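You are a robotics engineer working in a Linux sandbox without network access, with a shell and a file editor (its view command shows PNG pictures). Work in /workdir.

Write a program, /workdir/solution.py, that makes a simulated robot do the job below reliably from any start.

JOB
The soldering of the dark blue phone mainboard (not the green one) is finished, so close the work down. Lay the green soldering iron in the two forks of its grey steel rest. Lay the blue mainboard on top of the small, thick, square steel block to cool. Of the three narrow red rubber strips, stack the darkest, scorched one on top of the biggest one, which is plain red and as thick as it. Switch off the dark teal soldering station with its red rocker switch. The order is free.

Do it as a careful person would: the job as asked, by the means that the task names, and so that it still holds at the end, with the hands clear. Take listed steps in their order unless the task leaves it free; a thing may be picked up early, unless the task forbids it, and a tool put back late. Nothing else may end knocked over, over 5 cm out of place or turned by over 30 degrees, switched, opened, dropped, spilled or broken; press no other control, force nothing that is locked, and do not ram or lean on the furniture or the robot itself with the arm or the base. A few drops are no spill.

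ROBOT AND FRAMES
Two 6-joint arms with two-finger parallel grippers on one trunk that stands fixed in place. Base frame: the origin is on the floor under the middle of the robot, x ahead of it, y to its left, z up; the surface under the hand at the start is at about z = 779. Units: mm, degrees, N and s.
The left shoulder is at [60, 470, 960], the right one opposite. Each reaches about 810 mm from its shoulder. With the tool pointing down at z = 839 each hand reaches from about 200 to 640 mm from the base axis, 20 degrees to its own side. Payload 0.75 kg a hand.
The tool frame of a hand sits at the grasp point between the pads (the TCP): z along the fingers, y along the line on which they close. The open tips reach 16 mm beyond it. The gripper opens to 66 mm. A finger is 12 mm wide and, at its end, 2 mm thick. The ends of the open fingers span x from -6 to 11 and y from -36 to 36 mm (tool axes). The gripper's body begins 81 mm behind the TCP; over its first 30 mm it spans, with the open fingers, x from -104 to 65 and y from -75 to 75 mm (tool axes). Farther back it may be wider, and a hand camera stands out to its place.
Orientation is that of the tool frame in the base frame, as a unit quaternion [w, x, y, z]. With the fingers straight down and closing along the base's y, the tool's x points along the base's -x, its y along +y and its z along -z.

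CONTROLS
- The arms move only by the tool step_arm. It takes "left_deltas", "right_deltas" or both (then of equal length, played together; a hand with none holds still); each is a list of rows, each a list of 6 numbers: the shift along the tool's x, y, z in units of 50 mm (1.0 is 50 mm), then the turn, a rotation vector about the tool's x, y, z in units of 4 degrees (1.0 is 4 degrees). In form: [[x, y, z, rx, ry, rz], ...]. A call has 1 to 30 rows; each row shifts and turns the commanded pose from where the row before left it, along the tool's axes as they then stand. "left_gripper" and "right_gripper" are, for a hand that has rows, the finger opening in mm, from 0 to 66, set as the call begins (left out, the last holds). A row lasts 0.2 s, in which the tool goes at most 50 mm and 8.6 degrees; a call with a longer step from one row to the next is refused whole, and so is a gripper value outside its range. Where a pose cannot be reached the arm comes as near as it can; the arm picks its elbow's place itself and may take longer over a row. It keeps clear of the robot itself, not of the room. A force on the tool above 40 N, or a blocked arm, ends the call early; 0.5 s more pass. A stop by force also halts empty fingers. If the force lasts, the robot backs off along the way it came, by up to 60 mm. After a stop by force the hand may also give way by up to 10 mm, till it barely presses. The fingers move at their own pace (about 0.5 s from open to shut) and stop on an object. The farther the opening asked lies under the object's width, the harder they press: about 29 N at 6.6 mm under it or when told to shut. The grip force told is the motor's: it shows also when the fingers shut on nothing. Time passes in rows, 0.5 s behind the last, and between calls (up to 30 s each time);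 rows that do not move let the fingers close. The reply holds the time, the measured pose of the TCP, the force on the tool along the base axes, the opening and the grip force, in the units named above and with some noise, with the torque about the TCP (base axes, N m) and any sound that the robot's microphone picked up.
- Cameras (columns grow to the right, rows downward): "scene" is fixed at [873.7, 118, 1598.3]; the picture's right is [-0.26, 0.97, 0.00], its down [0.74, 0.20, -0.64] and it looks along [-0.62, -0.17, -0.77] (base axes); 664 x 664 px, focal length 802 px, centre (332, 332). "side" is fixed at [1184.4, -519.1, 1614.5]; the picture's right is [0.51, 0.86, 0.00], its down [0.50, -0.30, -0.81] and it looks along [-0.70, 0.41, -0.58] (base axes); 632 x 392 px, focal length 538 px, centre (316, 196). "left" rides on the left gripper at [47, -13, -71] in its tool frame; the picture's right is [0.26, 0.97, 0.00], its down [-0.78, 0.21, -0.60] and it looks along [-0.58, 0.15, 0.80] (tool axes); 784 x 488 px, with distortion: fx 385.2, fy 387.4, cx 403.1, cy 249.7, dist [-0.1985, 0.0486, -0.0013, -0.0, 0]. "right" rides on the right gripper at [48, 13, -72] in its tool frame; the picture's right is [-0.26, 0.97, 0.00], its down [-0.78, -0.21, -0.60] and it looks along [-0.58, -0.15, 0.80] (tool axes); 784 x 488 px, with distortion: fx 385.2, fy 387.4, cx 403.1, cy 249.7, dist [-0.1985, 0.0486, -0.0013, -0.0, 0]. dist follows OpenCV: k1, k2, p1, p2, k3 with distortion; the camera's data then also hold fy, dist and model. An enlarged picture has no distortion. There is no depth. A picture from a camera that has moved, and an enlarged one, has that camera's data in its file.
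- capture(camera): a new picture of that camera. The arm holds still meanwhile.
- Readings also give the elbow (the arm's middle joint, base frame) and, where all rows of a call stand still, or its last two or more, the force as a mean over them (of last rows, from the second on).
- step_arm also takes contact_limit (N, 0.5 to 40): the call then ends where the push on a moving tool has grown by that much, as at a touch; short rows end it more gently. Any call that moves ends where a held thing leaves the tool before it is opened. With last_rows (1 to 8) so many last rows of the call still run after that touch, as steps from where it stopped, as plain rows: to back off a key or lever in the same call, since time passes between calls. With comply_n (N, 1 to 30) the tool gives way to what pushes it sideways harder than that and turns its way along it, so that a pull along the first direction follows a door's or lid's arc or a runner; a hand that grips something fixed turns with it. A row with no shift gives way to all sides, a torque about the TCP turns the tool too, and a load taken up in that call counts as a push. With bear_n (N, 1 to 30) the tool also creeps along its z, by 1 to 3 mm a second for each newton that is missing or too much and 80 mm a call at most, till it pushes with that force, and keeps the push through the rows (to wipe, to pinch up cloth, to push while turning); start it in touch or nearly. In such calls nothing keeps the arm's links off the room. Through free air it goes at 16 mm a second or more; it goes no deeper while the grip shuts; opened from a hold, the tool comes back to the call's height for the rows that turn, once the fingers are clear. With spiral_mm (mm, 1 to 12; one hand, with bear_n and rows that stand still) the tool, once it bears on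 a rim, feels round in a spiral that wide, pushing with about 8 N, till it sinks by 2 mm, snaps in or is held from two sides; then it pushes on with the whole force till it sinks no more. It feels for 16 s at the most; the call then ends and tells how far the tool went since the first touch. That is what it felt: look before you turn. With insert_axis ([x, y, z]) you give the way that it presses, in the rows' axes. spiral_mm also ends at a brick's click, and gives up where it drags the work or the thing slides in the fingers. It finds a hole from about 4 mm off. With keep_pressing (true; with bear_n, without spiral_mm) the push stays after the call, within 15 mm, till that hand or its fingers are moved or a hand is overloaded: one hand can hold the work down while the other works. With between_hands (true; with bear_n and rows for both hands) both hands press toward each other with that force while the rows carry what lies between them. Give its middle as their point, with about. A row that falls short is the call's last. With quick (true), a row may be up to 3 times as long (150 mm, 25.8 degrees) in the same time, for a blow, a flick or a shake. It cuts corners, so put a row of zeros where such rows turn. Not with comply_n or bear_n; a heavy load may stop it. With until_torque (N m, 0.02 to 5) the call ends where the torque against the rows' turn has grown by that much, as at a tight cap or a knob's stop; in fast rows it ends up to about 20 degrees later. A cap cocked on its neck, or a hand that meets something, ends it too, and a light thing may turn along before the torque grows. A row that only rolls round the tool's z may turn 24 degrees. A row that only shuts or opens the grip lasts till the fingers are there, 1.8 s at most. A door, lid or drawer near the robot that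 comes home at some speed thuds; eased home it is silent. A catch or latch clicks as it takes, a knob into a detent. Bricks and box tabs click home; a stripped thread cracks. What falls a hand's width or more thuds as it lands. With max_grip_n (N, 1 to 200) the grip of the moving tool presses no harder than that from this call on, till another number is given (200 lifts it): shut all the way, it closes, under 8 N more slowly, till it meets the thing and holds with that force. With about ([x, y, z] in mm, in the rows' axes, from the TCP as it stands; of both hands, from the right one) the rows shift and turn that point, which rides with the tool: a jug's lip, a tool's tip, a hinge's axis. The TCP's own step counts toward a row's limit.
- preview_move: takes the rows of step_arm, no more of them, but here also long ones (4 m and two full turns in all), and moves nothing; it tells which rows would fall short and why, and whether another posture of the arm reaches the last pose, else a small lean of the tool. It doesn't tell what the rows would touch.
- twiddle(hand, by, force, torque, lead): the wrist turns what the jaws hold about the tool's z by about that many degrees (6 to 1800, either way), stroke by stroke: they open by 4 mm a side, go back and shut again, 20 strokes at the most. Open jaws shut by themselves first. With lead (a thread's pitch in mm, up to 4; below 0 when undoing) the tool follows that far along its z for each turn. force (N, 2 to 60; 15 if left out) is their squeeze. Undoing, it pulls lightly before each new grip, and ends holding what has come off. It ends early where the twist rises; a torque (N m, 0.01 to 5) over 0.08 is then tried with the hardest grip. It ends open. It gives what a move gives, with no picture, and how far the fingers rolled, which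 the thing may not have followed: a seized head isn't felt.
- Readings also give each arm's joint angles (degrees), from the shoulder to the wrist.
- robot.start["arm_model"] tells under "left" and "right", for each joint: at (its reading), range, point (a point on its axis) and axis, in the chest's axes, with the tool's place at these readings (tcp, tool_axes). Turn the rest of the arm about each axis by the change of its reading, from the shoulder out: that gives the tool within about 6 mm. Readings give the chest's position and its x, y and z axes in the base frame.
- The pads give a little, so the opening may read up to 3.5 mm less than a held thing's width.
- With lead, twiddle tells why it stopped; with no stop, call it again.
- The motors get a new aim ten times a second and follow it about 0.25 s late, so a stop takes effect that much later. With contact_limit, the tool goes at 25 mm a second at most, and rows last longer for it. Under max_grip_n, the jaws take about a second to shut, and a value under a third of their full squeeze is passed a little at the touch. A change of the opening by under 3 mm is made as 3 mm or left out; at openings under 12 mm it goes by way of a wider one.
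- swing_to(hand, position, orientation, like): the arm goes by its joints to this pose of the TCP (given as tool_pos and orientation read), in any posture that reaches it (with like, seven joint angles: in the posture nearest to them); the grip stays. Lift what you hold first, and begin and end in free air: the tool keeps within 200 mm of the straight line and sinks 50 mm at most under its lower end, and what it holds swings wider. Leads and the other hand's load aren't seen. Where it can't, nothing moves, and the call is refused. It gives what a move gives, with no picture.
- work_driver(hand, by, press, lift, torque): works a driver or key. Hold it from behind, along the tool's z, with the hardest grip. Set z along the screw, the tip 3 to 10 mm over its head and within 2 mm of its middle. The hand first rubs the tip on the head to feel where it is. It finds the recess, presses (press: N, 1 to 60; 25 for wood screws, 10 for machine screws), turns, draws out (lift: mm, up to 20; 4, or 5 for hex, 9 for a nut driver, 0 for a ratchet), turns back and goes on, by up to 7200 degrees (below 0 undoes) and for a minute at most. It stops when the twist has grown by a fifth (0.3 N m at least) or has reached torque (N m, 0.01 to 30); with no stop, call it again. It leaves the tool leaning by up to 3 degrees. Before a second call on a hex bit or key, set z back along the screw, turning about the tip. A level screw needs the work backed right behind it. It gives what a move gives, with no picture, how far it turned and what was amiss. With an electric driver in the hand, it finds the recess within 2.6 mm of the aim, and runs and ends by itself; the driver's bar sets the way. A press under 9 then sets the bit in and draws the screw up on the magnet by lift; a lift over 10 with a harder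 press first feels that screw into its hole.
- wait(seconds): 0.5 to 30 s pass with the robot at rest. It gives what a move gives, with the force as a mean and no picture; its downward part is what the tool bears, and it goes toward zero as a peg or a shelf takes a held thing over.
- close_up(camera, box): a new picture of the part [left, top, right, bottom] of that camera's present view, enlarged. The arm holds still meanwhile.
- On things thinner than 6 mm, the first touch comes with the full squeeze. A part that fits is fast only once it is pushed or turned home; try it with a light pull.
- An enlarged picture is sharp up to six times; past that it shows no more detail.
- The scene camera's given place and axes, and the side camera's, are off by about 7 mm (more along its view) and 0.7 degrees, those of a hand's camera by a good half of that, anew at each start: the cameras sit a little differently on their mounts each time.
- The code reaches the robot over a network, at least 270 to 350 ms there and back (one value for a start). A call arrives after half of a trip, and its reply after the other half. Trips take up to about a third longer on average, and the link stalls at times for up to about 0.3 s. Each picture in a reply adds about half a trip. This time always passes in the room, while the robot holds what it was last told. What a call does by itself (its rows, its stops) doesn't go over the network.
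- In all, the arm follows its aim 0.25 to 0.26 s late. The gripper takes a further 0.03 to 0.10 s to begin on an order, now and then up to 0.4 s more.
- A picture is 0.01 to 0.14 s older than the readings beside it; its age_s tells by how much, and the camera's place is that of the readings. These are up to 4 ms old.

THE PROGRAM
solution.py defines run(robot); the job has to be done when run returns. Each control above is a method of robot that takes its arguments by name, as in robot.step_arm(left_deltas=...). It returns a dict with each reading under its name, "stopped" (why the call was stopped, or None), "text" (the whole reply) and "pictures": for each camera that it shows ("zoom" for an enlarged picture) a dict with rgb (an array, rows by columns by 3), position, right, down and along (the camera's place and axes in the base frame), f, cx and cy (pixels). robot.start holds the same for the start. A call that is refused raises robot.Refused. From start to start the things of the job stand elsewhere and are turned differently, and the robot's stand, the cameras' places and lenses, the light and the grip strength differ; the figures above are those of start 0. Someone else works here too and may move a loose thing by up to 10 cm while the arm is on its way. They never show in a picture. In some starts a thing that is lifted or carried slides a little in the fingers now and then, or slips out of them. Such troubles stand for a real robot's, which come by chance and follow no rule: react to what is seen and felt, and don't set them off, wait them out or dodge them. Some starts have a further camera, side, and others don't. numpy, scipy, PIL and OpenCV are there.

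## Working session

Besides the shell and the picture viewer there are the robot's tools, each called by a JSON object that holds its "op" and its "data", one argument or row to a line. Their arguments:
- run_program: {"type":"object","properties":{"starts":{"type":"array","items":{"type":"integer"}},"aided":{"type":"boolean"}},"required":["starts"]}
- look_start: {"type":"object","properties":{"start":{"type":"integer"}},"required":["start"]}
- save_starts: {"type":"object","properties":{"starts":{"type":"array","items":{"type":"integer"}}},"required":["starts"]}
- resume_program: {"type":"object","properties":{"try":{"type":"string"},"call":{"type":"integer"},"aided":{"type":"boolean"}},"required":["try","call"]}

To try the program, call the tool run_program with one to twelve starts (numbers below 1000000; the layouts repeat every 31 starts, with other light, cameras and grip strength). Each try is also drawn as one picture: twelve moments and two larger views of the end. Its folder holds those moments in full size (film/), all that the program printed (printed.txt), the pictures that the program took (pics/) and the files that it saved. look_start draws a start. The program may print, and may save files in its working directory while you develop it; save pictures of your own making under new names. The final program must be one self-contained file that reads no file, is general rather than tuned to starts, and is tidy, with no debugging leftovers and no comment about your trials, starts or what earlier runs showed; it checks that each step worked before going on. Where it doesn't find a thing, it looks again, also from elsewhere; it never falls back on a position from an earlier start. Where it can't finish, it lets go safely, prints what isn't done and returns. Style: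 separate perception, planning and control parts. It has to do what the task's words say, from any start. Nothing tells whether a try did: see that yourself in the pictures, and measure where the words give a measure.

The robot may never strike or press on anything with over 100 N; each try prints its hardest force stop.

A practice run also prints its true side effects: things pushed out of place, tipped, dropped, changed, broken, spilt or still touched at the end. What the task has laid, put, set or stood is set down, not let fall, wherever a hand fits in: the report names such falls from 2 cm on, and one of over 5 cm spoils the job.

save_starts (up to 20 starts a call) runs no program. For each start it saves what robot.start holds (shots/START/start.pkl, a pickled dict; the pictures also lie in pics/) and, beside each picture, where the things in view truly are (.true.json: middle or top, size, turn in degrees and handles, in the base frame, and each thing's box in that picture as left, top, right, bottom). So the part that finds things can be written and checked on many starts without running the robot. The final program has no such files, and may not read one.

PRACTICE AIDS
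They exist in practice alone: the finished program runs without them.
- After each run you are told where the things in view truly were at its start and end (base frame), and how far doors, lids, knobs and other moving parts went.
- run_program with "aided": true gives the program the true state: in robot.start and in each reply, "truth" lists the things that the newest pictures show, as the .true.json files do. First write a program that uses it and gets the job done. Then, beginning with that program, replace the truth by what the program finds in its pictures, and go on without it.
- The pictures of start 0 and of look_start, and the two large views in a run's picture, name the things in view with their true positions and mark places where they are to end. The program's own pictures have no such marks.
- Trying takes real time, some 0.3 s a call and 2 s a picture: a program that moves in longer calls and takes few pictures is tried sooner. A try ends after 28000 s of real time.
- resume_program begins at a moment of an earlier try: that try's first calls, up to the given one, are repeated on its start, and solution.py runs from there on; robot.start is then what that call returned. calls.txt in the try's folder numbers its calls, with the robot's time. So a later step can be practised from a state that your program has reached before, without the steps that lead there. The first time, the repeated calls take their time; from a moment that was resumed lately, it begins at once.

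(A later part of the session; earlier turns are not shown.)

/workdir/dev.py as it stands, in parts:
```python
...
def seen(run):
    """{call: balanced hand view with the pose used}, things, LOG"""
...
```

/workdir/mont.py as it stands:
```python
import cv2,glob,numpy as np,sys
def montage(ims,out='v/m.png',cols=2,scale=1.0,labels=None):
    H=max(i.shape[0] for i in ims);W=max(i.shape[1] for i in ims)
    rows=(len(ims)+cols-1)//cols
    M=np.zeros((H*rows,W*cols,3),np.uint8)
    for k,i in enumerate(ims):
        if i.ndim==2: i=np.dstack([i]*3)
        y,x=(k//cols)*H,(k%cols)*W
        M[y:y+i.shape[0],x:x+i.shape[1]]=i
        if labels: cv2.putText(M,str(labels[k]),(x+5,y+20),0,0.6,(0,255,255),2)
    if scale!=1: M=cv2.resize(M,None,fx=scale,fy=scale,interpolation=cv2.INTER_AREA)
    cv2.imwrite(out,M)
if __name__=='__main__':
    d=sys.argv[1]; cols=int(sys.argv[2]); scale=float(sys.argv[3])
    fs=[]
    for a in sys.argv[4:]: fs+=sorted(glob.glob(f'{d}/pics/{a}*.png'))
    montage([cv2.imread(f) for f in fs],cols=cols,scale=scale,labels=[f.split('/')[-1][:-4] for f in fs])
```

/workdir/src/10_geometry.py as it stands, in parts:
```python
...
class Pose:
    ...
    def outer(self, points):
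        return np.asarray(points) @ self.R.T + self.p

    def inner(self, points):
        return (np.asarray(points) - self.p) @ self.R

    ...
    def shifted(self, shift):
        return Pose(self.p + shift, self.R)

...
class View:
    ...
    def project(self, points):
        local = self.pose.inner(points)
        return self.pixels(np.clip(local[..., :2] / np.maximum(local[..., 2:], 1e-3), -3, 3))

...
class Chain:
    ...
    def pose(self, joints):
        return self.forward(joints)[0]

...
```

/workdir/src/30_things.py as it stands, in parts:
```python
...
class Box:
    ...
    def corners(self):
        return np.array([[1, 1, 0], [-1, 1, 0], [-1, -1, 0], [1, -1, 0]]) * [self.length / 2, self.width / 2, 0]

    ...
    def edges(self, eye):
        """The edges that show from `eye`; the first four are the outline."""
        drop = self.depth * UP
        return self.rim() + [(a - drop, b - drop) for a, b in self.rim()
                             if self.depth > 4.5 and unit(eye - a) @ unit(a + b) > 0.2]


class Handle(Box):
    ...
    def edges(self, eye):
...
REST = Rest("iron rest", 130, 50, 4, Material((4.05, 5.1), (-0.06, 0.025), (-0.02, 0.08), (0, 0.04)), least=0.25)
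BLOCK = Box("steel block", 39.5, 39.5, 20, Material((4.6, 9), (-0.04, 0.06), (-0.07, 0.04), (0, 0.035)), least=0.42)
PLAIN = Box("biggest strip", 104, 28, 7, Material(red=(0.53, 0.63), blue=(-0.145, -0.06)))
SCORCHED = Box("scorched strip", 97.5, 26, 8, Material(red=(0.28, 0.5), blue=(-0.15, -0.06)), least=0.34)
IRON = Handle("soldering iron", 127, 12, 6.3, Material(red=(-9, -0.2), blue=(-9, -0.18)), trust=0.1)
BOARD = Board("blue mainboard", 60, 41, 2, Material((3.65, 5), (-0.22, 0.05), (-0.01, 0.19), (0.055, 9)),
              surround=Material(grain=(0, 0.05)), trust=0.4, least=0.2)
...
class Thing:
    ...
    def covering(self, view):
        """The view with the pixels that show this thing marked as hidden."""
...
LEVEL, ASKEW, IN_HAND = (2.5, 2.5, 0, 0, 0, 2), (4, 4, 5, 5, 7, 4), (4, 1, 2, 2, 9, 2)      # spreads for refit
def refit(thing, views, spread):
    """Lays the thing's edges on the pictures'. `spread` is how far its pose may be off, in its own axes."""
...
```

```bash
cd /workdir && cat src/60_job.py src/99_log.py exp2.py dev.py mk.sh ed.py summ.py
```

```text
# ======================================================================================
# The job
# ======================================================================================

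class Job:
    ATTEMPTS = 8

    def __init__(self, robot):
        self.robot = robot
        self.arms = {hand: Arm(robot, hand) for hand in HANDS}
        self.eyes = self.ground = None
        self.ready = []                 # the arms whose cameras are calibrated
        self.known = {}                 # where each kind of thing was last seen
        self.searches = Counter()
        self.misses = Counter()         # grips that failed, by task and by task and offset
        self.doubted = {}               # supports that the loaded hand did not see

    # ----- getting about and looking

    def park(self, but=None):
        for arm in self.arms.values():
            if arm is not but and np.linalg.norm(arm.pose.p - parking(arm.hand).p) > 80:
                arm.travel(parking(arm.hand), OPEN)

    def withdraw(self):
        for arm, _ in product(self.arms.values(), range(2)):
            if arm.pose.p[2] < SAFE_Z - 5:
                with suppress(Failed):
                    arm.back_off()

    def prepare(self):
        self.park()
        self.eyes = Eyes(self.robot, self.arms)
        for arm in self.arms.values():
            self.park(but=arm)
            snapshots = []
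            for pose in survey_poses(arm.hand):
                arm.travel(pose, OPEN)
                snapshots.append(self.eyes.snapshot(arm))
                if len(snapshots) >= 4 and self.eyes.calibrate(arm, snapshots):
                    self.ready.append(arm)
                    break
        views = self.eyes.corrected(self.eyes.first)
        self.ground = Ground.of(views)
        for kind in (REST, IRON, PLAIN, SCORCHED, BLOCK, BOARD, ROCKER):
            self.known[kind] = tell("first", self.find(kind, views))

    def find(self, kind, views, near=None):
        ground = self.ground
        for task in TASKS:
            if task.item is kind and self.known.get(task.support):
                ground = ground.under(self.known[task.support], task.seat)
        return find(kind, views, ground, near)

    def search_from_afar(self, kind):
        self.park()
        return self.find(kind, self.eyes.scene())

    def search_by_hand(self, kind):
        for arm in sorted(self.ready, key=lambda arm: (arm.hand == "right") != (kind in (IRON, REST, ROCKER))):
            self.park(but=arm)
            for pose in survey_poses(arm.hand):
                arm.travel(pose, OPEN)
                thing = self.find(kind, [self.eyes.hand(arm)])
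                if thing:
                    return thing
        return None

    def locate(self, kind):
        """Where the thing was last seen; if it is lost, the two ways to search take turns."""
        if not self.known.get(kind):
            ways = [self.search_from_afar, self.search_by_hand][::-1 if self.searches[kind] % 2 else 1]
            self.searches[kind] += 1
            self.known[kind] = tell("search", ways[0](kind) or ways[1](kind))
        if not self.known[kind]:
            raise Failed(f"the {kind.name} is nowhere to be seen")
        return self.known[kind]

    def confirm(self, thing, kind, shown, share=1.0):
        """Notes a sighting, or that the thing is not where it was."""
        tell("confirm", thing)
        self.known[kind] = thing if thing and sighted(thing, shown, share) else None
        if not self.known[kind]:
            raise Failed(f"the {kind.name} is not where it was")
        return thing

    def inspect(self, arm, thing, heading):
        """Looks at a thing from straight above, and follows it if it lies a little elsewhere."""
        self.park(but=arm)
        for _ in range(3):
            arm.travel(lookout(thing.pose.p, heading), OPEN)
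            view = self.eyes.hand(arm, learn=True)
            before, thing = thing, self.confirm(self.find(thing.kind, [view], thing.pose), thing.kind, 0.8)
            if np.linalg.norm((thing.pose.p - before.pose.p)[:2]) < 25:
                break
        return thing, view

    # ----- laying one thing on another

    def choose_grip(self, task, arms, views):
        thing, support = self.known[task.item], self.known[task.support]
        others = [other for other in self.known.values() if other and other is not thing]
        crowding = np.add(clutter(task, thing, others, views), [self.misses[task, offset] for offset in task.offsets])
        grip = plan_grip(task, arms, thing, support, crowding)
        note("  grip", grip, np.array(crowding))
        return grip

    def lay(self, task):
        """Brings the item to its support, unless it lies there already. True if it does."""
        support, thing = self.locate(task.support), self.locate(task.item)
        grip = self.choose_grip(task, self.ready, [])
        arm = self.arms[grip.hand]
        if not task.near(thing, support):
            goal = plan_goal(task, arm, grip, thing.pose, support)
            support, _ = self.inspect(arm, support, grip.heading(goal))
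        thing, view = self.inspect(arm, thing, grip.heading(thing.pose))
        if task.fulfilled(thing, support):
            return True
        grip = self.choose_grip(task, [arm], [view])
        origin = self.take(task, arm, grip)
        try:
            goal = self.carry(task, arm, grip)
        except Failed:
            if arm.holds(task.item):
                self.set_down(task, arm, origin)
            else:
                self.known[task.item] = None
            raise
        self.known[task.item] = None
        if not self.set_down(task, arm, grip.tool(goal)):
            self.known[task.support] = None
        thing, _ = self.inspect(arm, Thing(task.item, goal), grip.heading(goal))
        return task.fulfilled(thing, self.locate(task.support))

    def follow(self, arm, kind):
        """Checks with a new picture that the thing is still under the hand, and just where."""
        return self.confirm(refit(self.known[kind], [self.eyes.hand(arm)], LEVEL), kind, 0.4, 0.8)

    def take(self, task, arm, grip):
        """Feels for what the item lies on, and grips it with the task's clearance. Returns the tool's pose."""
        arm.travel(grip.tool(self.known[task.item].pose).shifted(40 * UP), task.opening)
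        tool = grip.tool(self.follow(arm, task.item).pose)
        arm.settle(tool.shifted(26 * UP))
        tool = grip.tool(self.follow(arm, task.item).pose)
        thing, support = self.known[task.item], self.known[task.support]
        stacked = thing.pose.p[2] - task.item.depth > support.pose.p[2] - 1 and task.near(thing, support)
        floor = arm.touch(tool, 8, 2 * self.misses[task] + (0 if stacked else 7), firm=1.0)
        if floor is not None:
            if floor > 6:
                self.misses[task, grip.hold[0]] += 3
                raise Failed(f"something is in the fingers' way beside the {task.item.name}")
            thing.pose = thing.pose.shifted((floor + task.clearance) * UP)
            if task.clearance:
                tool = grip.tool(thing.pose)
                arm.move(tool.shifted(16 * UP), 6)
                arm.touch(tool, 4, 0, firm=2.5)
        self.follow(arm, task.item)
        arm.grip(0, task.force)
        note("  shut", arm.opening, arm.squeeze)
        if not arm.holds(task.item):
            self.misses.update([task, (task, grip.hold[0])])
            raise Failed(f"the fingers missed the {task.item.name}")
        return arm.pose

    def feel(self, task, arm, grip, held):
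        """Checks that the item is still in the fingers, and where.

        Returns its pose in tool axes, and the picture with the item marked as hidden."""
        if not arm.holds(task.item):
            raise Failed(f"the {task.item.name} slipped out")
        view = self.eyes.hand(arm)
        thing = tell("held", refit_held(Thing(task.item, arm.pose @ held), arm.pose, view))
        if sighted(thing, 0.4):
            held = arm.pose.inverse() @ thing.pose
            grip.hold[:2] = held.inner(TIP_MIDDLE)[:2]
            note("  hold", held.inner(TIP_MIDDLE), turn_vector(grip.tool(Pose(np.zeros(3), np.eye(3))).R @ held.R), arm.opening)
        return held, Thing(task.item, arm.pose @ held).covering(view)

    def carry(self, task, arm, grip):
        """Brings the gripped item over its support, and returns the pose in which it is to lie."""
        thing, support = self.known[task.item], self.known[task.support]
        held = arm.pose.inverse() @ thing.pose
        arm.move(arm.pose.shifted(max(task.carry_z - thing.lowest, 15) * UP), 8)
        held, _ = self.feel(task, arm, grip, held)
        height = arm.pose.p[2] + task.carry_z - Thing(task.item, arm.pose @ held).lowest
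        arm.rise(height)
        goal = plan_goal(task, arm, grip, thing.pose, support)
        if goal:
            stop, _ = plan_look(task, grip, arm.pose, goal)
            for pose in plan_approach(task, arm.pose, stop, support):
                arm.move(arm.within_reach(pose.at_height(height)), 14)
            held, view = self.feel(task, arm, grip, held)
            goal = plan_goal(task, arm, grip, goal, self.recheck(support, view))
        if not goal:
            raise Failed(f"the {task.support.name} is out of reach")
        arm.settle(grip.tool(goal).at_height(height), 10, within=1.5)
        self.feel(task, arm, grip, held)
        return goal

    def recheck(self, support, view):
        """The support as the loaded hand sees it. Unseen, it counts only if a search found it there again."""
        seen = tell("peek", refit(support, [view], LEVEL))
        doubted = self.doubted.get(support.kind)
        if not sighted(seen, 0.08):
            if doubted and np.linalg.norm(doubted.pose.p - support.pose.p) < 6:
                return support
            self.doubted[support.kind] = support
        return self.confirm(seen, support.kind, 0.08)

    def set_down(self, task, arm, tool):
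        """Lowers the held item until it rests, and lets go. False if the support was not under it."""
        arm.settle(tool.at_height(max(arm.pose.p[2], tool.p[2] + 18)), 10)
        met = arm.touch(tool, 6, 8, firm=1.4)
        if met is not None:
            arm.ease()
        arm.grip(task.opening)
        arm.move(arm.pose.shifted(40 * UP), 8)
        return met is not None and met > -5

    # ----- the switch

    def sight_rocker(self, arm, rocker):
        """The rocker with its +x toward the I, the O as the camera sees it, and the picture."""
        view = self.eyes.hand(arm)
        marks = rocker_marks(rocker, view)
        note("  marks", marks)
        if marks is None:
            self.confirm(None, ROCKER, 0)
        axis = rocker.pose.R[:, 0] * np.sign(rocker.pose.R[:, 0] @ (marks[1] - marks[0]))
        return Thing(ROCKER, Pose(marks.mean(0), turn(bearing(axis) * UP))), marks[0], view

    def switch_off(self):
        """Presses the rocker's O end. True if the station's lamps are dark afterward."""
        rocker = self.locate(ROCKER)
        arm, tool = plan_press(self.ready, rocker.pose.p)
        ahead = direction(bearing(-tool.R[:, 0]))
        aside = np.cross(UP, ahead)
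        watch = tool.shifted(60 * UP - 25 * ahead - 48 * aside * np.sign(aside[0]))
        self.park(but=arm)
        arm.travel(watch, OPEN)
        rocker, first, far = self.sight_rocker(arm, rocker)
        note("  lit", lamp_lit(rocker, far))
        tool = tool.shifted(first - tool.outer(TIP_HEEL))
        arm.move(tool.shifted(24 * UP), 12, 0)
        rocker, second, near = self.sight_rocker(arm, rocker)
        ring, miss = crossing([far.pose.p, near.pose.p], [first, second])
        note("  ring", ring, miss)
        if miss > 2.5 or abs(ring[2] - first[2]) > 12:
            self.confirm(None, ROCKER, 0)
        tool = tool.shifted(ring - 3.5 * rocker.pose.R[:, 0] - tool.outer(TIP_HEEL))
        arm.settle(tool.shifted(18 * UP))
        arm.move(tool.shifted(4 * UP), 4)
        limit = arm.force[2] + 14
        for _ in range(8):
            heard = arm.push_down(3)
            note("  press", tool.minus(arm.pose), arm.force[2], heard)
            if "click" in heard or arm.force[2] > limit:
                break
        arm.move(tool.shifted(25 * UP), 6)
        arm.move(arm.within_reach(watch), 15, OPEN)
        rocker, _, view = self.sight_rocker(arm, rocker)
        return lamp_lit(rocker, view) is False

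    # ----- all of it

    def persist(self, step):
        for _ in range(self.ATTEMPTS):
            try:
                if step():
                    return True
            except Failed as trouble:
                print("Trouble:", trouble)
                note("TROUBLE", trouble)
                self.withdraw()
        return False

    def still_there(self, task):
        """Whether the scene camera shows the item where it was laid."""
        thing = self.known[task.item]
        x, y, _ = thing.pose.p
        views = self.eyes.scene([x - 60, x + 60, y - 60, y + 60])
        return bool(views) and sighted(tell("final", refit(thing, views, LEVEL)), 0.6)

    def do(self):
        """Returns what is not done."""
        self.prepare()
        done = {IRON_TASK: self.persist(lambda: self.lay(IRON_TASK))}
        off = self.persist(self.switch_off)
        for task in (STRIP_TASK, BOARD_TASK):
            done[task] = self.persist(lambda: self.lay(task))
        self.park()
        for task in [task for task in done if not (done[task] and self.still_there(task))]:
            done[task] = self.persist(lambda: self.lay(task))
        self.park()
        return [task.words for task in done if not done[task]] + ([] if off else ["the station switched off"])


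def run(robot):
    job = Job(robot)
    try:
        missing = job.do()
    except Failed as trouble:
        job.withdraw()
        missing = [f"the job could not be seen through ({trouble})"]
    print("Not done: " + "; ".join(missing) if missing else "All done.")


import pickle as _pickle, traceback as _tb
np.set_printoptions(linewidth=200, suppress=True, precision=1)
_NOTES = open("notes.txt", "w")
_LOG = []
def note(*a):
    print(len(_LOG) - 1, *a, file=_NOTES, flush=True)
_VIEWS = {}; _THINGS = []
def keep(v):
    _VIEWS[len(_LOG) - 1] = (v.pose.p, v.pose.R, np.packbits(v.hidden), v.rgb.reshape(-1, 3).mean(0)); return v
def tell(tag, t):
    if t is None: note(" ", tag, None); return t
    _THINGS.append((len(_LOG) - 1, tag, t.kind.name, t.pose.p, t.pose.R, t.score))
    note(" ", tag, t.kind.name, t.pose.p, "yaw %.0f tilt %.0f score %.2f shown %.2f" % (t.yaw, t.tilt, t.score, t.shown), "(%.2f %.2f %.2f)" % getattr(t, "dbg", (0, 0, 0))); return t
class _Tap:
    def __init__(s, r):
        s._r = r; s.start = r.start; s.Refused = r.Refused; s.truth = r.start.get("truth"); s.last = r.start
        _LOG.append(("start", {}, r.start))
    def __getattr__(s, n):
        def f(**k):
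            r = getattr(s._r, n)(**k); _LOG.append((n, k, r)); s.last = r
            if r.get("truth"): s.truth = r["truth"]
            if r.get("stopped") or "out of reach" in r["text"]: note("STOP", r.get("stopped"), [l for l in r["text"].split("\n") if "reach" in l])
            return r
        return f
_run = run
def run(robot):
    try:
        _run(_Tap(robot))
    except Exception:
        note(_tb.format_exc()); raise
    finally:
        for n, k, r in _LOG:
            for p in r.get("pictures", {}).values():
                p["rgb"] = cv2.imencode(".png", np.ascontiguousarray(p["rgb"]))[1]
        _pickle.dump(_LOG, open("log.pkl", "wb")); _pickle.dump((_VIEWS, _THINGS), open("seen.pkl", "wb"))


_carry = Job.carry
_SH = [{REST: (0, 80), PLAIN: (35, 0), BLOCK: (10, -30)}, {REST: (22, 25), PLAIN: (0, -28), BLOCK: (60, -20)},
       {REST: (-3, 12), PLAIN: (-12, 4), BLOCK: (8, 9)}]
def carry(self, task, arm, grip):
    if not hasattr(self, "fake"):
        x, y, _ = self.known[ROCKER].pose.p
        self.fake = dict(_SH[0 if x > 585 else 1 if y < -145 else 2])
    if task.support in self.fake:
        s = self.known[task.support]
        self.known[task.support] = Thing(s.kind, s.pose.shifted(np.r_[self.fake.pop(task.support), 0]))
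        note("FAKE", s.kind.name, s.pose.p, self.known[task.support].pose.p)
    return _carry(self, task, arm, grip)
Job.carry = carry
import glob,sys,time,pickle,os
exec(''.join(open(f).read() for f in sorted(glob.glob('/workdir/src/[1234]*.py'))))
note=lambda *a:None; keep=lambda v:v; tell=lambda a,t:t
from geo import load
from mont import montage
np.set_printoptions(linewidth=200,suppress=True,precision=1)
def views005(s):
    L,P=load(f'runs/005_start{s}'); sp,cams=pickle.load(open(f'cams{s}.pkl','rb')); out=[]
    for i,h,pose,hid in cams:
        p=[p for p in P if p['i']==i and p['cam']==h][0]; v=View.of(p['pic']).at(Pose(**pose)); v.hidden=hid; out.append((i,h,v))
    return out
def scene005(s):
    L,P=load(f'runs/005_start{s}'); sp,cams=pickle.load(open(f'cams{s}.pkl','rb'))
    return [View.of(p['pic']).at(Pose(**sp)) for p in P if p['cam']=='scene' and p['i']>0]
OFF={0:(0,0),1:(-50,-50),2:(-50,0),7:(-50,-50),16:(-50,0),27:(-50,0)}
def top(p): return p.rgb[::-1,::-1,::-1].copy()
def grid(p):
    im=top(p); H,W=im.shape[:2]
    for x in np.arange(np.ceil(p.corner[0]/10)*10,p.corner[0]+H*p.cell,10):
        r=int(round(H-1-(x-p.corner[0])/p.cell)); cv2.line(im,(0,r),(8,r),(0,255,255)); cv2.putText(im,str(int(x)),(9,r+4),0,0.35,(0,255,255))
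    for y in np.arange(np.ceil(p.corner[1]/10)*10,p.corner[1]+W*p.cell,10):
        c=int(round(W-1-(y-p.corner[1])/p.cell)); cv2.line(im,(c,0),(c,8),(0,255,255)); cv2.putText(im,str(int(y)),(c-12,20),0,0.35,(0,255,255))
    return im
def bal(v,g): return replace(v,rgb=np.uint8(np.clip(v.rgb*g,0,255)))
def data005(s):
    S=scene005(s); H=views005(s); A=[240,520,-200,280]
    g=white_balance(S[:1]); G={h:white_balance([v for i,k,v in H if k==h and v.pose.p[2]>955]) for h in HANDS}
    return [bal(v,g) for v in S],[(i,h,bal(v,G[h])) for i,h,v in H]

def seen(run):
    """{call: balanced hand view with the pose used}, things, LOG"""
    L,P=load(run); V,T=pickle.load(open(run+'/seen.pkl','rb'))[:2]; out={}
    for p in P:
        if p['i'] in V and p['cam'] in HANDS and not p['zoom']:
            pp,R,hid,mean=V[p['i']]; v=View.of(p['pic']).at(Pose(pp,R))
            v.hidden=np.unpackbits(hid)[:v.rgb.shape[0]*v.rgb.shape[1]].reshape(v.rgb.shape[:2])>0
            out[p['i']]=v.balanced(mean/v.rgb.reshape(-1,3).mean(0))
    return out,T,L
#!/bin/sh
cd /workdir; cat src/[1-6]*.py src/99* > solution.py; python3 -m py_compile solution.py
def sub(f,a,b,n=1):
    s=open(f).read(); assert s.count(a)>=1,(f,a); open(f,'w').write(s.replace(a,b,n))
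def cut(f,a,b,new):
    "replace from the start of a up to the start of b"
    s=open(f).read(); i=s.index(a); j=s.index(b,i+1) if b else len(s); open(f,'w').write(s[:i]+new+s[j:])
import sys,re
for run in sys.argv[1:]:
    N=open(run+'/notes.txt').read().split('\n')
    f=lambda pat:[l for l in N if re.search(pat,l)]
    first=' '.join((re.search(r'score (\S+)',l) or [0,'None'])[1] for l in f(' first '))
    held=' '.join('%s%s'%(l.split()[3][0],re.search(r'tilt (\d+)',l)[1]) for l in f(' held [a-z]+ [a-z]+ \['))
    shut=' '.join(l.split()[2] for l in f(' shut '))
    glow=' '.join('%.1f'%float(l.split()[2]) for l in f(' glow '))
    low=min([float(re.search(r'score (\S+)',l)[1]) for l in f(' (final|peek) .*score')] or [0])
    print(run[5:],'| first',first,'| shut',shut,'| tilt',held,'| glow',glow,'| low',low,'| searches',len(f(' search ')),'troubles',len(f('TROUBLE')))
```

```bash
cd /workdir && ls runs/016* && for d in runs/016*; do echo $d; grep -n -E "FAKE|peek|placed|TROUBLE" $d/notes.txt | cut -c1-190; done
```

```text
runs/016_start10:
calls.txt
film
film.png
log.pkl
notes.txt
pics
printed.txt
seen.pkl
solution.py

runs/016_start3:
calls.txt
film
film.png
log.pkl
notes.txt
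pics
printed.txt
seen.pkl
solution.py

runs/016_start8:
calls.txt
film
film.png
log.pkl
notes.txt
pics
printed.txt
seen.pkl
solution.py
runs/016_start10
13:41   placed [138.8  29.7 -16.   11.    0. ]
21:61 FAKE iron rest [ 296.5 -203.9  784. ] [ 318.5 -178.9  784. ]
26:66   peek iron rest [ 319.1 -178.8  784. ] yaw 90 tilt 0 score 0.00 shown 0.21 (0.01 0.02 0.04)
29:79 TROUBLE the iron rest is not where it was
34:99   placed [122.8  35.3 -17.3  11.    2.9]
45:120   peek iron rest [ 296.9 -206.8  784. ] yaw 90 tilt 0 score 0.45 shown 0.20 (0.91 0.98 0.50)
51:135   placed [-0.1  2.1 -0.   0.3  0. ]
68:155   placed [ 50.2 103.9  -2.   87.1   0. ]
76:180 FAKE biggest strip [365.2 178.4 790. ] [365.2 150.4 790. ]
81:185   peek biggest strip [365.  146.5 790. ] yaw 176 tilt 0 score 0.00 shown 0.82 (0.63 0.53 0.00)
84:201 TROUBLE the biggest strip is not where it was
89:221   placed [ 48.6 101.   -2.   87.    0. ]
101:251   peek biggest strip [364.4 178.2 790. ] yaw 176 tilt 0 score 0.81 shown 0.81 (0.96 0.92 0.90)
107:274   placed [-0.  -0.6 -0.   0.6  0. ]
111:278   placed [ -7.2 -79.3 -15.    3.1   0. ]
118:294 FAKE steel block [279.5 170.1 803. ] [339.5 150.1 803. ]
123:298   peek steel block [338.1 150.6 803. ] yaw -2 tilt 0 score 0.00 shown 1.00 (0.29 0.11 0.00)
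126:310 TROUBLE the steel block is not where it was
131:330   placed [ -8.4 -80.3 -15.    2.8   0. ]
142:349   peek steel block [278.5 168.6 803. ] yaw -0 tilt 0 score 0.84 shown 1.00 (0.95 0.93 0.93)
148:366   placed [ 1.3 -1.2  0.   0.4  0. ]
runs/016_start3
13:40   placed [138.6  29.6 -16.   11.    0. ]
21:64 FAKE iron rest [ 341.3 -160.3  784. ] [341.3 -80.3 784. ]
26:69   peek iron rest [341.4 -81.3 784. ] yaw 90 tilt 0 score 0.00 shown 0.17 (0.39 0.17 0.00)
29:82 TROUBLE the iron rest is not where it was
34:101   placed [139.3  31.6 -16.   10.8   0. ]
46:128   peek iron rest [ 340.6 -161.9  784. ] yaw 89 tilt 0 score 0.34 shown 0.18 (0.84 0.72 0.49)
52:144   placed [-0.9 -1.  -0.   0.2  0. ]
71:166   placed [ 50.9 102.9  -2.   87.5   0. ]
79:187 FAKE biggest strip [414.3 220.4 790. ] [449.3 220.4 790. ]
84:191   peek biggest strip [448.9 216.8 790. ] yaw 175 tilt 0 score 0.72 shown 0.74 (0.92 0.91 0.83)
90:209   placed [-0.5 -1.2  0.   0.6  0. ]
94:213   placed [ -9.8 -79.9 -15.    3.9   0. ]
101:228 FAKE steel block [328.1 213.6 803. ] [338.1 183.6 803. ]
106:232   peek steel block [340.3 185.2 803. ] yaw -1 tilt 0 score 0.03 shown 1.00 (0.36 0.10 0.19)
109:244 TROUBLE the steel block is not where it was
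114:263   placed [ -7.1 -80.8 -15.    4.2   0. ]
125:282   peek steel block [329.1 212.6 803. ] yaw -1 tilt 0 score 0.81 shown 1.00 (0.92 0.90 0.94)
131:299   placed [ 0.7 -2.3  0.   0.7  0. ]
runs/016_start8
13:41   placed [139.3  30.7 -16.   11.1   0. ]
21:62 FAKE iron rest [ 290.9 -156.3  784. ] [ 287.9 -144.3  784. ]
26:67   peek iron rest [ 290.1 -143.7  784. ] yaw 88 tilt 0 score 0.17 shown 0.17 (0.60 0.74 0.35)
29:78 TROUBLE the iron rest is not where it was
34:98   placed [142.4  29.1 -16.   11.7   0. ]
46:126   peek iron rest [ 290.4 -155.7  784. ] yaw 90 tilt 0 score 0.36 shown 0.16 (0.86 0.73 0.50)
52:142   placed [ 0.  -1.  -0.   0.5  0. ]
70:164   placed [ 49.5 103.5  -2.   87.8   0. ]
78:187 FAKE biggest strip [362.2 223.8 790. ] [350.2 227.8 790. ]
83:191   peek biggest strip [348.6 224.7 790. ] yaw 177 tilt 0 score 0.60 shown 0.79 (0.92 0.88 0.71)
89:208   placed [-2.7  0.8 -0.   1.2  0. ]
93:212   placed [-81.9   5.9 -15.    0.5   0. ]
100:229 FAKE steel block [276.9 216.3 803. ] [284.9 225.3 803. ]
105:233   peek steel block [278.5 228.3 803. ] yaw 87 tilt 0 score 0.13 shown 1.00 (0.50 0.03 0.63)
108:244 TROUBLE the steel block is not where it was
113:264   placed [ -8.1 -81.3 -15.    1.5   0. ]
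124:284   peek steel block [278.3 214.1 803. ] yaw -1 tilt 0 score 0.84 shown 1.00 (0.95 0.92 0.92)
130:298   placed [1.5 0.6 0.  0.2 0. ]
```

```bash
cd /workdir && cat > t1.py <<'E'
from dev import *
ims=[]
for run,i in (('runs/016_start3',191),('runs/016_start8',191),('runs/016_start10',251)):
    V,T,L=seen(run); v=V[i]
    t=[t for t in T if t[0]==i and t[1]=='peek'][0]
    th=Thing(PLAIN,Pose(t[3],t[4]))
    im=v.rgb[...,::-1].copy()
    cv2.polylines(im,[np.int32(v.project(th.pose.outer(PLAIN.corners())))],True,(0,255,0),1)
    im[v.hidden]=im[v.hidden]//2
    ims.append(im)
cv2.imwrite('v/m.png',np.vstack([np.hstack(ims[:2]),np.hstack([ims[2],ims[2]*0])]))
E
python3 t1.py
```

```text
(no output)
```

View /workdir/v/m.png

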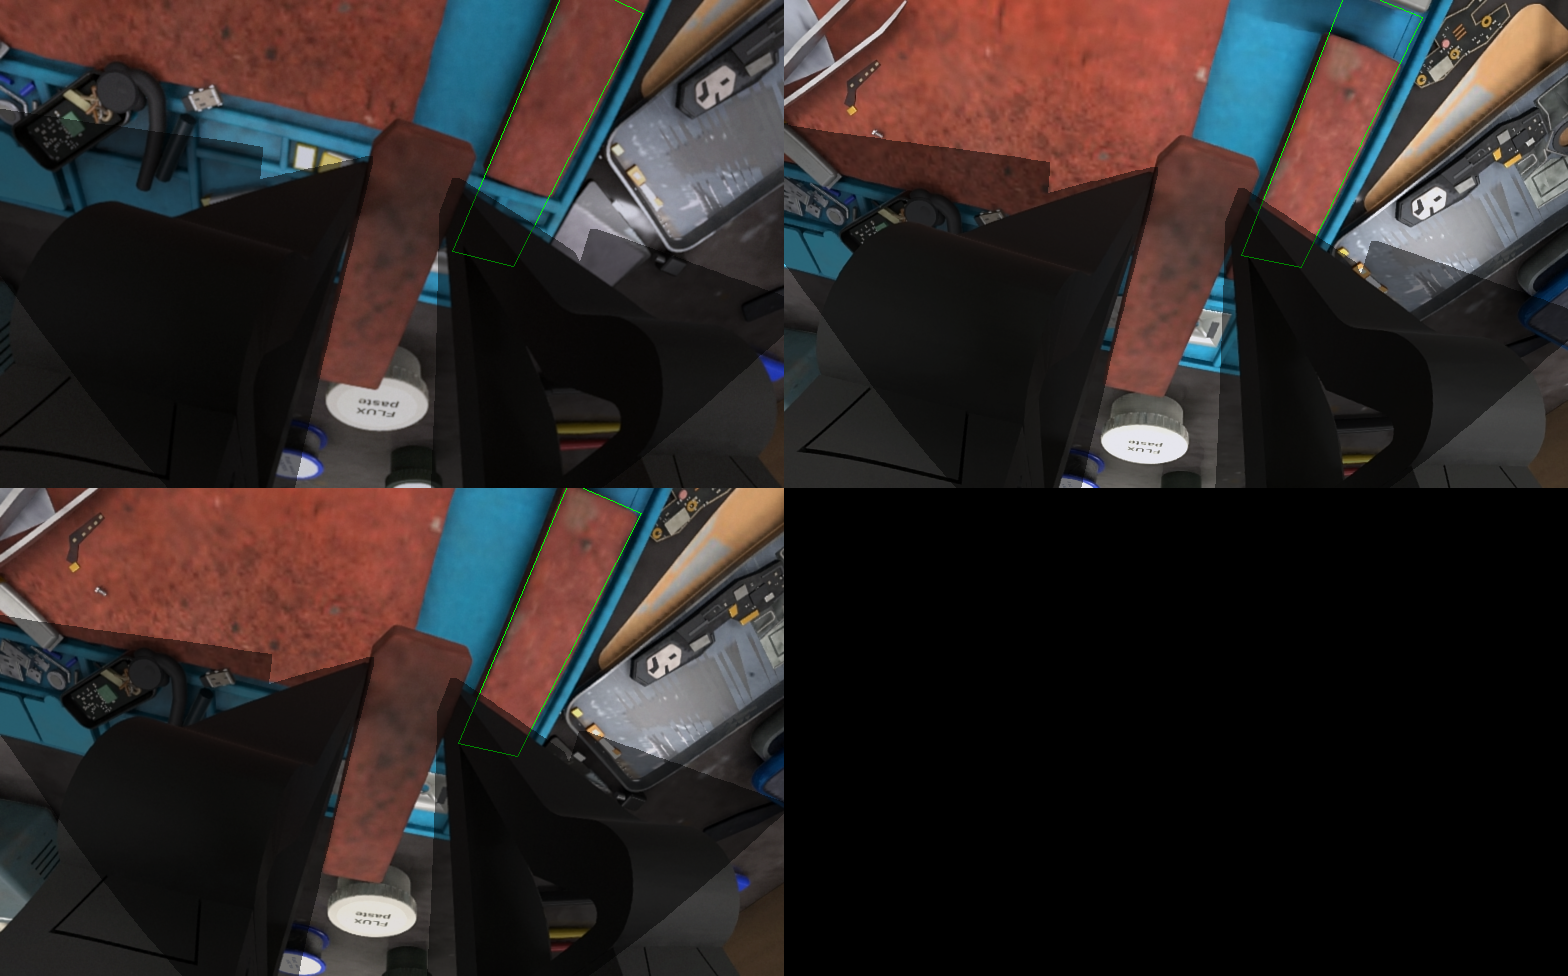

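```bash
cd /workdir && cat > t1.py <<'E'
from dev import *
K={k.name:k for k in (REST,PLAIN,BLOCK)}
for run in sorted(glob.glob('runs/01[456]_start*')):
    V,T,L=seen(run)
    for t in T:
        if t[1]!='peek' or t[2]!=PLAIN.name: continue
        v=V[t[0]]; h=[u for u in T if u[0]==t[0] and u[1]=='held'][0]
        v=Thing(SCORCHED,Pose(h[3],h[4])).covering(v)
        pose=Pose(t[3],t[4]); out=[]; t0=time.time()
        for d in (0,-12,12,-24,24,-36,36,-48,48):
            f=refit(Thing(PLAIN,pose.shifted(d*pose.R[:,0])),[v],LEVEL)
            out.append('%4.0f:%.2f'%(pose.inner(f.pose.p)[0],f.score))
        print(run[5:].ljust(12),' '.join(out),'%.1fs'%(time.time()-t0))
E
python3 t1.py
```

```text
014_start10     0:0.81  -12:0.46   12:0.75  -24:0.29   21:0.73  -34:0.33   35:0.26  -48:0.20   47:0.23 0.2s
014_start11    -0:0.77  -12:0.45   12:0.70  -24:0.29   24:0.69  -35:0.25   36:0.25  -47:0.17   48:0.22 0.1s
014_start12    -0:0.82  -12:0.47   12:0.76  -23:0.31   24:0.75  -34:0.33   36:0.28  -48:0.20   48:0.24 0.2s
014_start13    -0:0.75  -13:0.45   12:0.76  -25:0.27   24:0.73  -35:0.31   36:0.26  -47:0.24   48:0.25 0.2s
014_start14     0:0.73  -12:0.44   12:0.68  -25:0.28   24:0.67  -34:0.30   36:0.25  -47:0.23   48:0.22 0.2s
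014_start15     0:0.77  -13:0.46   12:0.77  -25:0.27   24:0.74  -34:0.31   36:0.28  -48:0.24   48:0.25 0.2s
014_start17    -0:0.80  -14:0.46   12:0.79  -25:0.30   22:0.77  -35:0.35   36:0.28  -48:0.24   48:0.26 0.1s
014_start5     -0:0.80  -12:0.44   12:0.73  -24:0.29   24:0.73  -34:0.33   36:0.25  -47:0.18   48:0.23 0.2s
015_start11     0:0.78  -12:0.45   12:0.74  -24:0.28   23:0.72  -37:0.23   36:0.25  -46:0.11   48:0.22 0.1s
015_start13     0:0.75  -13:0.46   12:0.73  -24:0.27   24:0.69  -35:0.28   36:0.26  -48:0.20   48:0.24 0.1s
015_start18     0:0.77  -12:0.47   12:0.71  -24:0.29   21:0.68  -34:0.34   36:0.25  -48:0.19   48:0.22 0.1s
015_start19    -0:0.82   -9:0.79   12:0.85  -25:0.30   23:0.78  -35:0.34   35:0.29  -48:0.24   48:0.24 0.1s
015_start20    -0:0.80  -12:0.46   12:0.75  -24:0.29   24:0.75  -38:0.30   35:0.28  -47:0.19   48:0.24 0.1s
016_start10     0:0.00  -15:0.00   12:0.00  -24:0.00   23:0.00  -36:0.00   36:0.00  -48:0.00   47:0.00 0.1s
016_start10    -0:0.82  -12:0.47   12:0.74  -24:0.29   24:0.30  -34:0.35   36:0.26  -47:0.20   48:0.23 0.1s
016_start3      0:0.72  -12:0.26   12:0.73  -23:0.23   24:0.74  -37:0.16   34:0.88  -49:0.09   48:0.30 0.1s
016_start8     -1:0.53  -15:0.76   12:0.59  -27:0.44   22:0.56  -36:0.23   36:0.19  -48:0.14   46:0.17 0.1s
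```

```bash
cd /workdir && cat > t1.py <<'E'
from dev import *
K={k.name:k for k in (REST,BLOCK)}; I={REST.name:IRON,BLOCK.name:BOARD}
for name in K:
  for run in sorted(glob.glob('runs/01[56]_start*')):
    V,T,L=seen(run)
    for t in T:
        if t[1]!='peek' or t[2]!=name: continue
        v=V[t[0]]; h=[u for u in T if u[0]==t[0] and u[1]=='held'][0]
        v=Thing(I[name],Pose(h[3],h[4])).covering(v)
        pose=Pose(t[3],t[4]); out=[]; t0=time.time()
        for d in (0,-10,10,-20,20,-30,30,-40,40):
            f=refit(Thing(K[name],pose.shifted(d*pose.R[:,0])),[v],LEVEL)
            out.append('%4.0f:%.2f'%(pose.inner(f.pose.p)[0],f.score))
        print(name[:5],run[5:].ljust(12),' '.join(out))
E
python3 t1.py
```

```text
iron  015_start11     0:0.30  -12:0.08    5:0.17  -23:0.29   22:0.22  -30:0.06   30:0.19  -40:0.00   40:0.22
iron  015_start13     0:0.36  -11:0.09    6:0.13  -22:0.29   20:0.31  -31:0.13   30:0.21  -40:0.01   40:0.29
iron  015_start18    -1:0.36   -3:0.33    8:0.24  -24:0.29   20:0.27  -30:0.02   29:0.24  -40:0.00   40:0.31
iron  015_start19     0:0.40  -12:0.08    6:0.18  -23:0.26   21:0.26  -33:0.01   29:0.18  -40:0.00   40:0.28
iron  015_start20    -0:0.29  -12:0.08    8:0.18  -23:0.22   22:0.28  -29:0.21   31:0.18  -40:0.00   40:0.21
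iron  016_start10     0:0.00  -12:0.00   11:0.00  -15:0.00   17:0.00  -30:0.00   30:0.00  -40:0.00   40:0.00
iron  016_start10    -0:0.46   -5:0.39   12:0.29  -17:0.11   20:0.49  -30:0.34   30:0.41  -40:0.09   40:0.41
iron  016_start3      0:0.00   -9:0.00   10:0.00  -21:0.00   20:0.00  -32:0.00   30:0.00  -41:0.00   40:0.00
iron  016_start3      0:0.35  -10:0.09    9:0.17  -25:0.32   19:0.29  -30:0.31   32:0.22  -40:0.01   40:0.27
iron  016_start8      0:0.15  -12:0.30   13:0.14  -20:0.16   20:0.13  -33:0.07   30:0.18  -40:0.00   40:0.12
iron  016_start8     -0:0.33   -8:0.08    8:0.22  -19:0.15   21:0.30  -30:0.04   30:0.21  -40:0.00   40:0.30
steel 015_start11     0:0.86  -12:0.17    0:0.86  -18:0.08   21:0.11  -31:0.02   39:0.00  -43:0.02   40:0.00
steel 015_start13     0:0.87    0:0.88    0:0.87  -13:0.17   20:0.09  -30:0.02   30:0.03  -44:0.03   40:0.00
steel 015_start18    -0:0.84   -0:0.85   -0:0.85  -18:0.17   18:0.11  -32:0.06   38:0.02  -39:0.00   39:0.02
steel 015_start19    -0:0.85   -0:0.84   -0:0.85  -17:0.11   21:0.08  -30:0.02   39:0.00  -44:0.04   39:0.00
steel 015_start20    -0:0.84   -1:0.84   -0:0.82  -18:0.16   17:0.11  -32:0.05   38:0.01  -39:0.00   38:0.01
steel 016_start10    -0:0.00  -12:0.00   10:0.00  -20:0.00   21:0.00  -31:0.00   29:0.00  -40:0.00   43:0.00
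steel 016_start10    -0:0.84   -0:0.85   -0:0.85  -19:0.08   20:0.11  -30:0.02   39:0.00  -44:0.02   39:0.00
steel 016_start3     -0:0.03  -12:0.06   12:0.01  -16:0.05   27:0.00  -32:0.02   27:0.00  -39:0.02   40:0.00
steel 016_start3      0:0.80    0:0.81    0:0.81  -16:0.11   21:0.12  -30:0.02   30:0.04  -43:0.02   40:0.00
steel 016_start8      1:0.13  -15:0.83    7:0.07  -15:0.85   25:0.02  -31:0.17   25:0.02  -40:0.00   48:0.04
steel 016_start8      0:0.83   -0:0.84    0:0.83  -19:0.09   21:0.10  -31:0.02   29:0.03  -45:0.03   40:0.00
```

```bash
cd /workdir && cat > t1.py <<'E'
from dev import *
ims=[]
for run in ('runs/015_start11','runs/015_start20','runs/016_start10','runs/015_start19'):
    V,T,L=seen(run)
    t=[t for t in T if t[1]=='peek' and t[2]==REST.name][-1]; v=V[t[0]]
    h=[u for u in T if u[0]==t[0] and u[1]=='held'][0]
    v=Thing(IRON,Pose(h[3],h[4])).covering(v)
    th=Thing(REST,Pose(t[3],t[4]))
    im=np.uint8(np.clip(v.rgb[...,::-1]*1.5,0,255))
    for a,b in REST.edges(th.pose.inner(v.pose.p)):
        cv2.polylines(im,[np.int32(v.project(th.pose.outer(np.linspace(a,b,10))))],False,(0,255,0),1)
    im[v.hidden]=im[v.hidden]//2
    ims.append(im)
cv2.imwrite('v/m.png',np.vstack([np.hstack(ims[:2]),np.hstack(ims[2:])]))
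E
python3 t1.py
```

```text
(no output)
```

View /workdir/v/m.png

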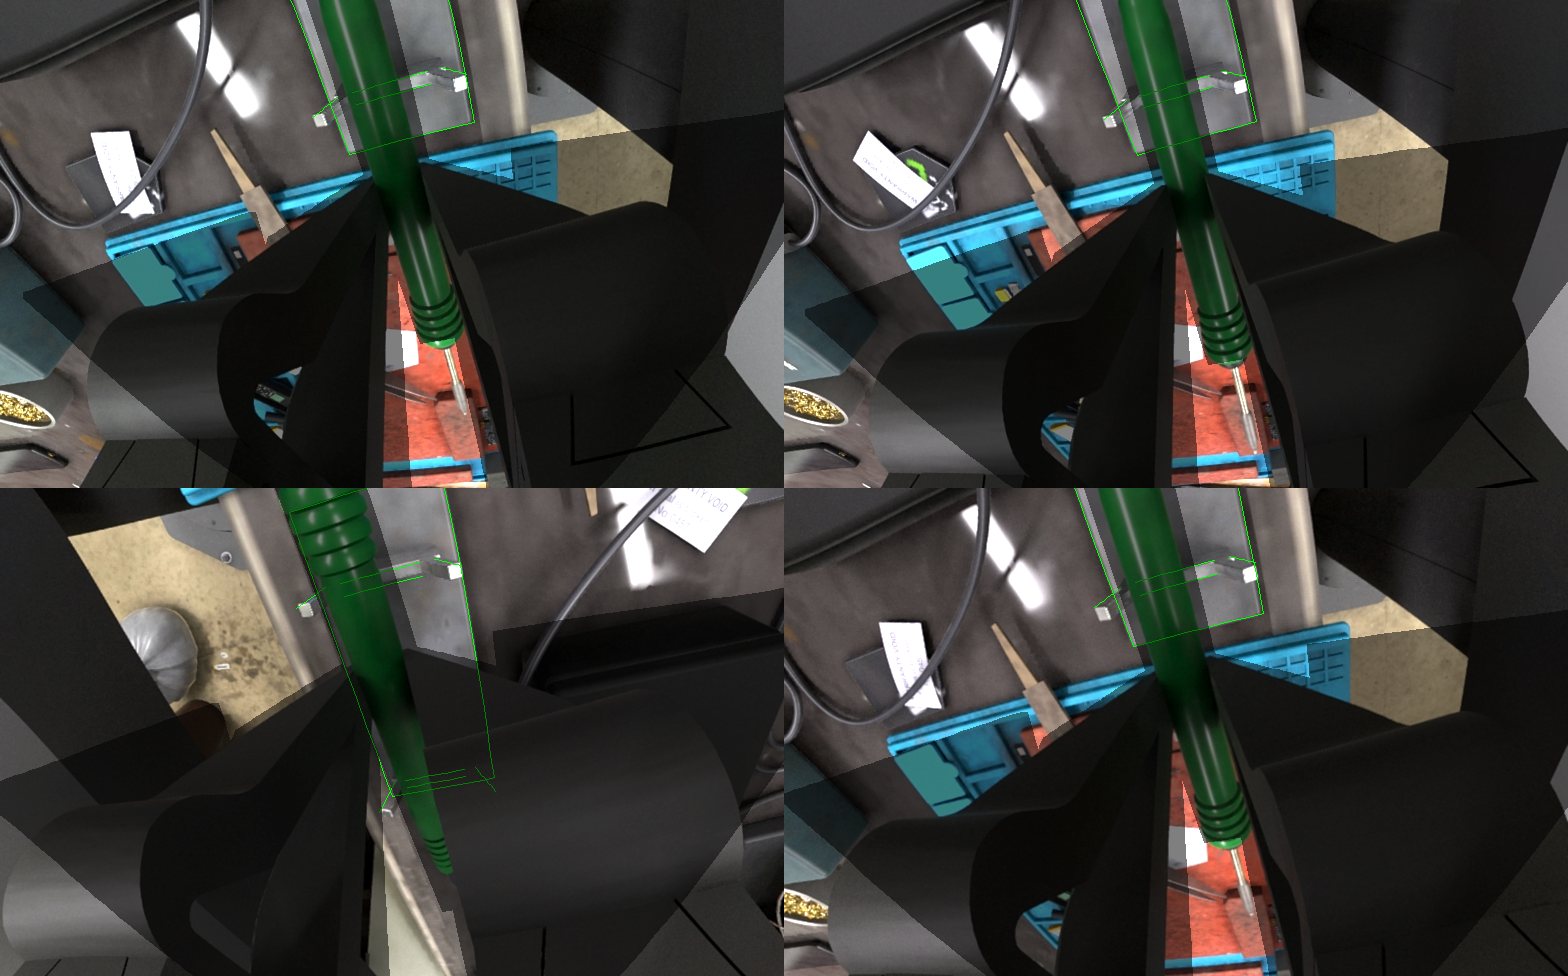

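```bash
cd /workdir && cat > t1.py <<'E'
from dev import *
K={k.name:k for k in (REST,BLOCK,PLAIN)}; I={REST.name:IRON,BLOCK.name:BOARD,PLAIN.name:SCORCHED}
for name in K:
  for run in sorted(glob.glob('runs/01[56]_start*')):
    V,T,L=seen(run)
    t=[t for t in T if t[1]=='peek' and t[2]==name][-1]
    h=[u for u in T if u[0]>t[0] and u[1]=='confirm' and u[2]==I[name].name][0]
    v=Thing(I[name],Pose(h[3],h[4])).covering(V[h[0]])
    pose=Pose(t[3],t[4]); out=[]; t0=time.time()
    for d in (0,-10,10,-20,20,-30,30,-40,40):
        f=refit(Thing(K[name],pose.shifted(d*pose.R[:,0])),[v],LEVEL)
        out.append('%4.0f:%.2f/%.2f'%(pose.inner(f.pose.p)[0],f.score,f.shown))
    print(name[:5],run[5:].ljust(12),' '.join(out))
E
python3 t1.py
```

```text
iron  015_start11     3:0.35/0.60   -1:0.33/0.60    7:0.35/0.60  -24:0.26/0.60   17:0.24/0.60  -26:0.25/0.59   34:0.15/0.65  -43:0.22/0.51   34:0.15/0.66
iron  015_start13     3:0.30/0.60  -12:0.11/0.61    4:0.27/0.60  -24:0.19/0.61   26:0.19/0.64  -26:0.19/0.60   26:0.19/0.64  -43:0.17/0.52   35:0.10/0.66
iron  015_start18     0:0.25/0.60   -9:0.13/0.60    7:0.14/0.60  -23:0.23/0.61   26:0.13/0.63  -26:0.20/0.60   26:0.20/0.64  -45:0.19/0.52   34:0.12/0.66
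iron  015_start19     2:0.30/0.60   -8:0.23/0.60    7:0.30/0.60  -24:0.20/0.61   26:0.20/0.64  -26:0.21/0.60   26:0.20/0.64  -44:0.17/0.52   34:0.15/0.66
iron  015_start20     1:0.30/0.59    0:0.34/0.59    8:0.29/0.59  -26:0.22/0.59   24:0.21/0.62  -27:0.22/0.59   24:0.21/0.63  -45:0.09/0.50   37:0.08/0.67
iron  016_start10     1:0.31/0.61   -8:0.11/0.58    1:0.29/0.61  -20:0.09/0.58   24:0.13/0.62  -28:0.07/0.58   25:0.14/0.62  -34:0.06/0.59   39:0.12/0.55
iron  016_start3      1:0.36/0.61   -8:0.14/0.58    1:0.36/0.61  -20:0.12/0.58   16:0.26/0.63  -28:0.10/0.58   28:0.18/0.58  -43:0.06/0.62   38:0.15/0.54
iron  016_start8      2:0.37/0.59   -5:0.27/0.59    6:0.37/0.59  -25:0.27/0.57   26:0.21/0.63  -27:0.28/0.56   27:0.18/0.63  -41:0.24/0.49   34:0.13/0.66
steel 015_start11    -3:0.00/0.01   -3:0.00/0.02   13:0.00/0.20  -20:0.00/0.43   16:0.00/0.28  -30:0.00/0.69   30:0.00/0.64  -43:0.00/0.97   40:0.00/0.89
steel 015_start13    -5:0.00/0.03   -5:0.00/0.03   14:0.00/0.28  -20:0.01/0.41   15:0.00/0.28  -30:0.00/0.67   29:0.00/0.66  -45:0.00/0.75   38:0.00/0.89
steel 015_start18    -0:0.00/0.02  -11:0.00/0.02   10:0.00/0.02  -16:0.00/0.17   17:0.00/0.03  -30:0.00/0.50   31:0.00/0.38  -41:0.00/0.78   42:0.01/0.67
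steel 015_start19    -4:0.00/0.03   -5:0.00/0.03   12:0.00/0.19  -20:0.00/0.43   15:0.00/0.27  -33:0.00/0.77   29:0.00/0.63  -44:0.00/0.84   40:0.00/0.92
steel 015_start20     0:0.00/0.04  -11:0.00/0.05   10:0.00/0.03  -17:0.00/0.15   20:0.00/0.14  -31:0.00/0.50   29:0.01/0.39  -39:0.00/0.69   42:0.01/0.71
steel 016_start10    -4:0.00/0.03   -4:0.00/0.04   15:0.00/0.26  -20:0.00/0.44   15:0.00/0.26  -28:0.00/0.64   31:0.00/0.68  -43:0.00/0.90   39:0.00/0.87
steel 016_start3     -4:0.00/0.03   -5:0.00/0.04   14:0.00/0.26  -20:0.00/0.43   14:0.00/0.26  -36:0.00/0.83   30:0.00/0.65  -44:0.00/0.88   41:0.00/0.95
steel 016_start8     -5:0.00/0.05   -5:0.00/0.07    9:0.00/0.09  -20:0.01/0.44   22:0.00/0.44  -28:0.01/0.64   30:0.00/0.63  -44:0.01/0.87   41:0.00/0.91
bigge 015_start11    -1:0.00/0.10  -11:0.00/0.13   12:0.00/0.22  -19:0.00/0.20   21:0.00/0.30  -30:0.00/0.33   30:0.00/0.35  -39:0.00/0.41   40:0.00/0.34
bigge 015_start13    -1:0.00/0.11  -12:0.00/0.17   12:0.00/0.27  -20:0.00/0.24   22:0.00/0.31  -30:0.00/0.32   30:0.00/0.32  -41:0.00/0.41   40:0.00/0.31
bigge 015_start18     0:0.00/0.04  -11:0.00/0.08   11:0.00/0.15  -20:0.00/0.16   20:0.00/0.23  -28:0.00/0.24   30:0.00/0.31  -40:0.00/0.35   40:0.00/0.32
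bigge 015_start19    -0:0.00/0.14  -11:0.00/0.21   13:0.00/0.24  -19:0.00/0.25   20:0.00/0.29  -29:0.00/0.37   30:0.00/0.28  -39:0.00/0.45   40:0.00/0.26
bigge 015_start20     2:0.00/0.16  -12:0.00/0.22   12:0.00/0.23  -20:0.00/0.29   21:0.00/0.31  -30:0.00/0.41   30:0.00/0.33  -39:0.00/0.49   40:0.00/0.31
bigge 016_start10     0:0.00/0.12  -11:0.00/0.20   12:0.00/0.22  -19:0.00/0.27   20:0.00/0.28  -30:0.00/0.35   32:0.00/0.38  -41:0.00/0.45   40:0.00/0.39
bigge 016_start3     -0:0.00/0.14  -12:0.00/0.20   10:0.11/0.22  -25:0.00/0.30   19:0.19/0.26  -31:0.00/0.36   30:0.83/0.26  -40:0.00/0.44   40:0.39/0.31
bigge 016_start8     -3:0.00/0.08  -16:0.36/0.15   11:0.00/0.20  -16:0.33/0.16   21:0.00/0.29  -28:0.10/0.29   30:0.00/0.36  -40:0.02/0.40   40:0.00/0.36
```

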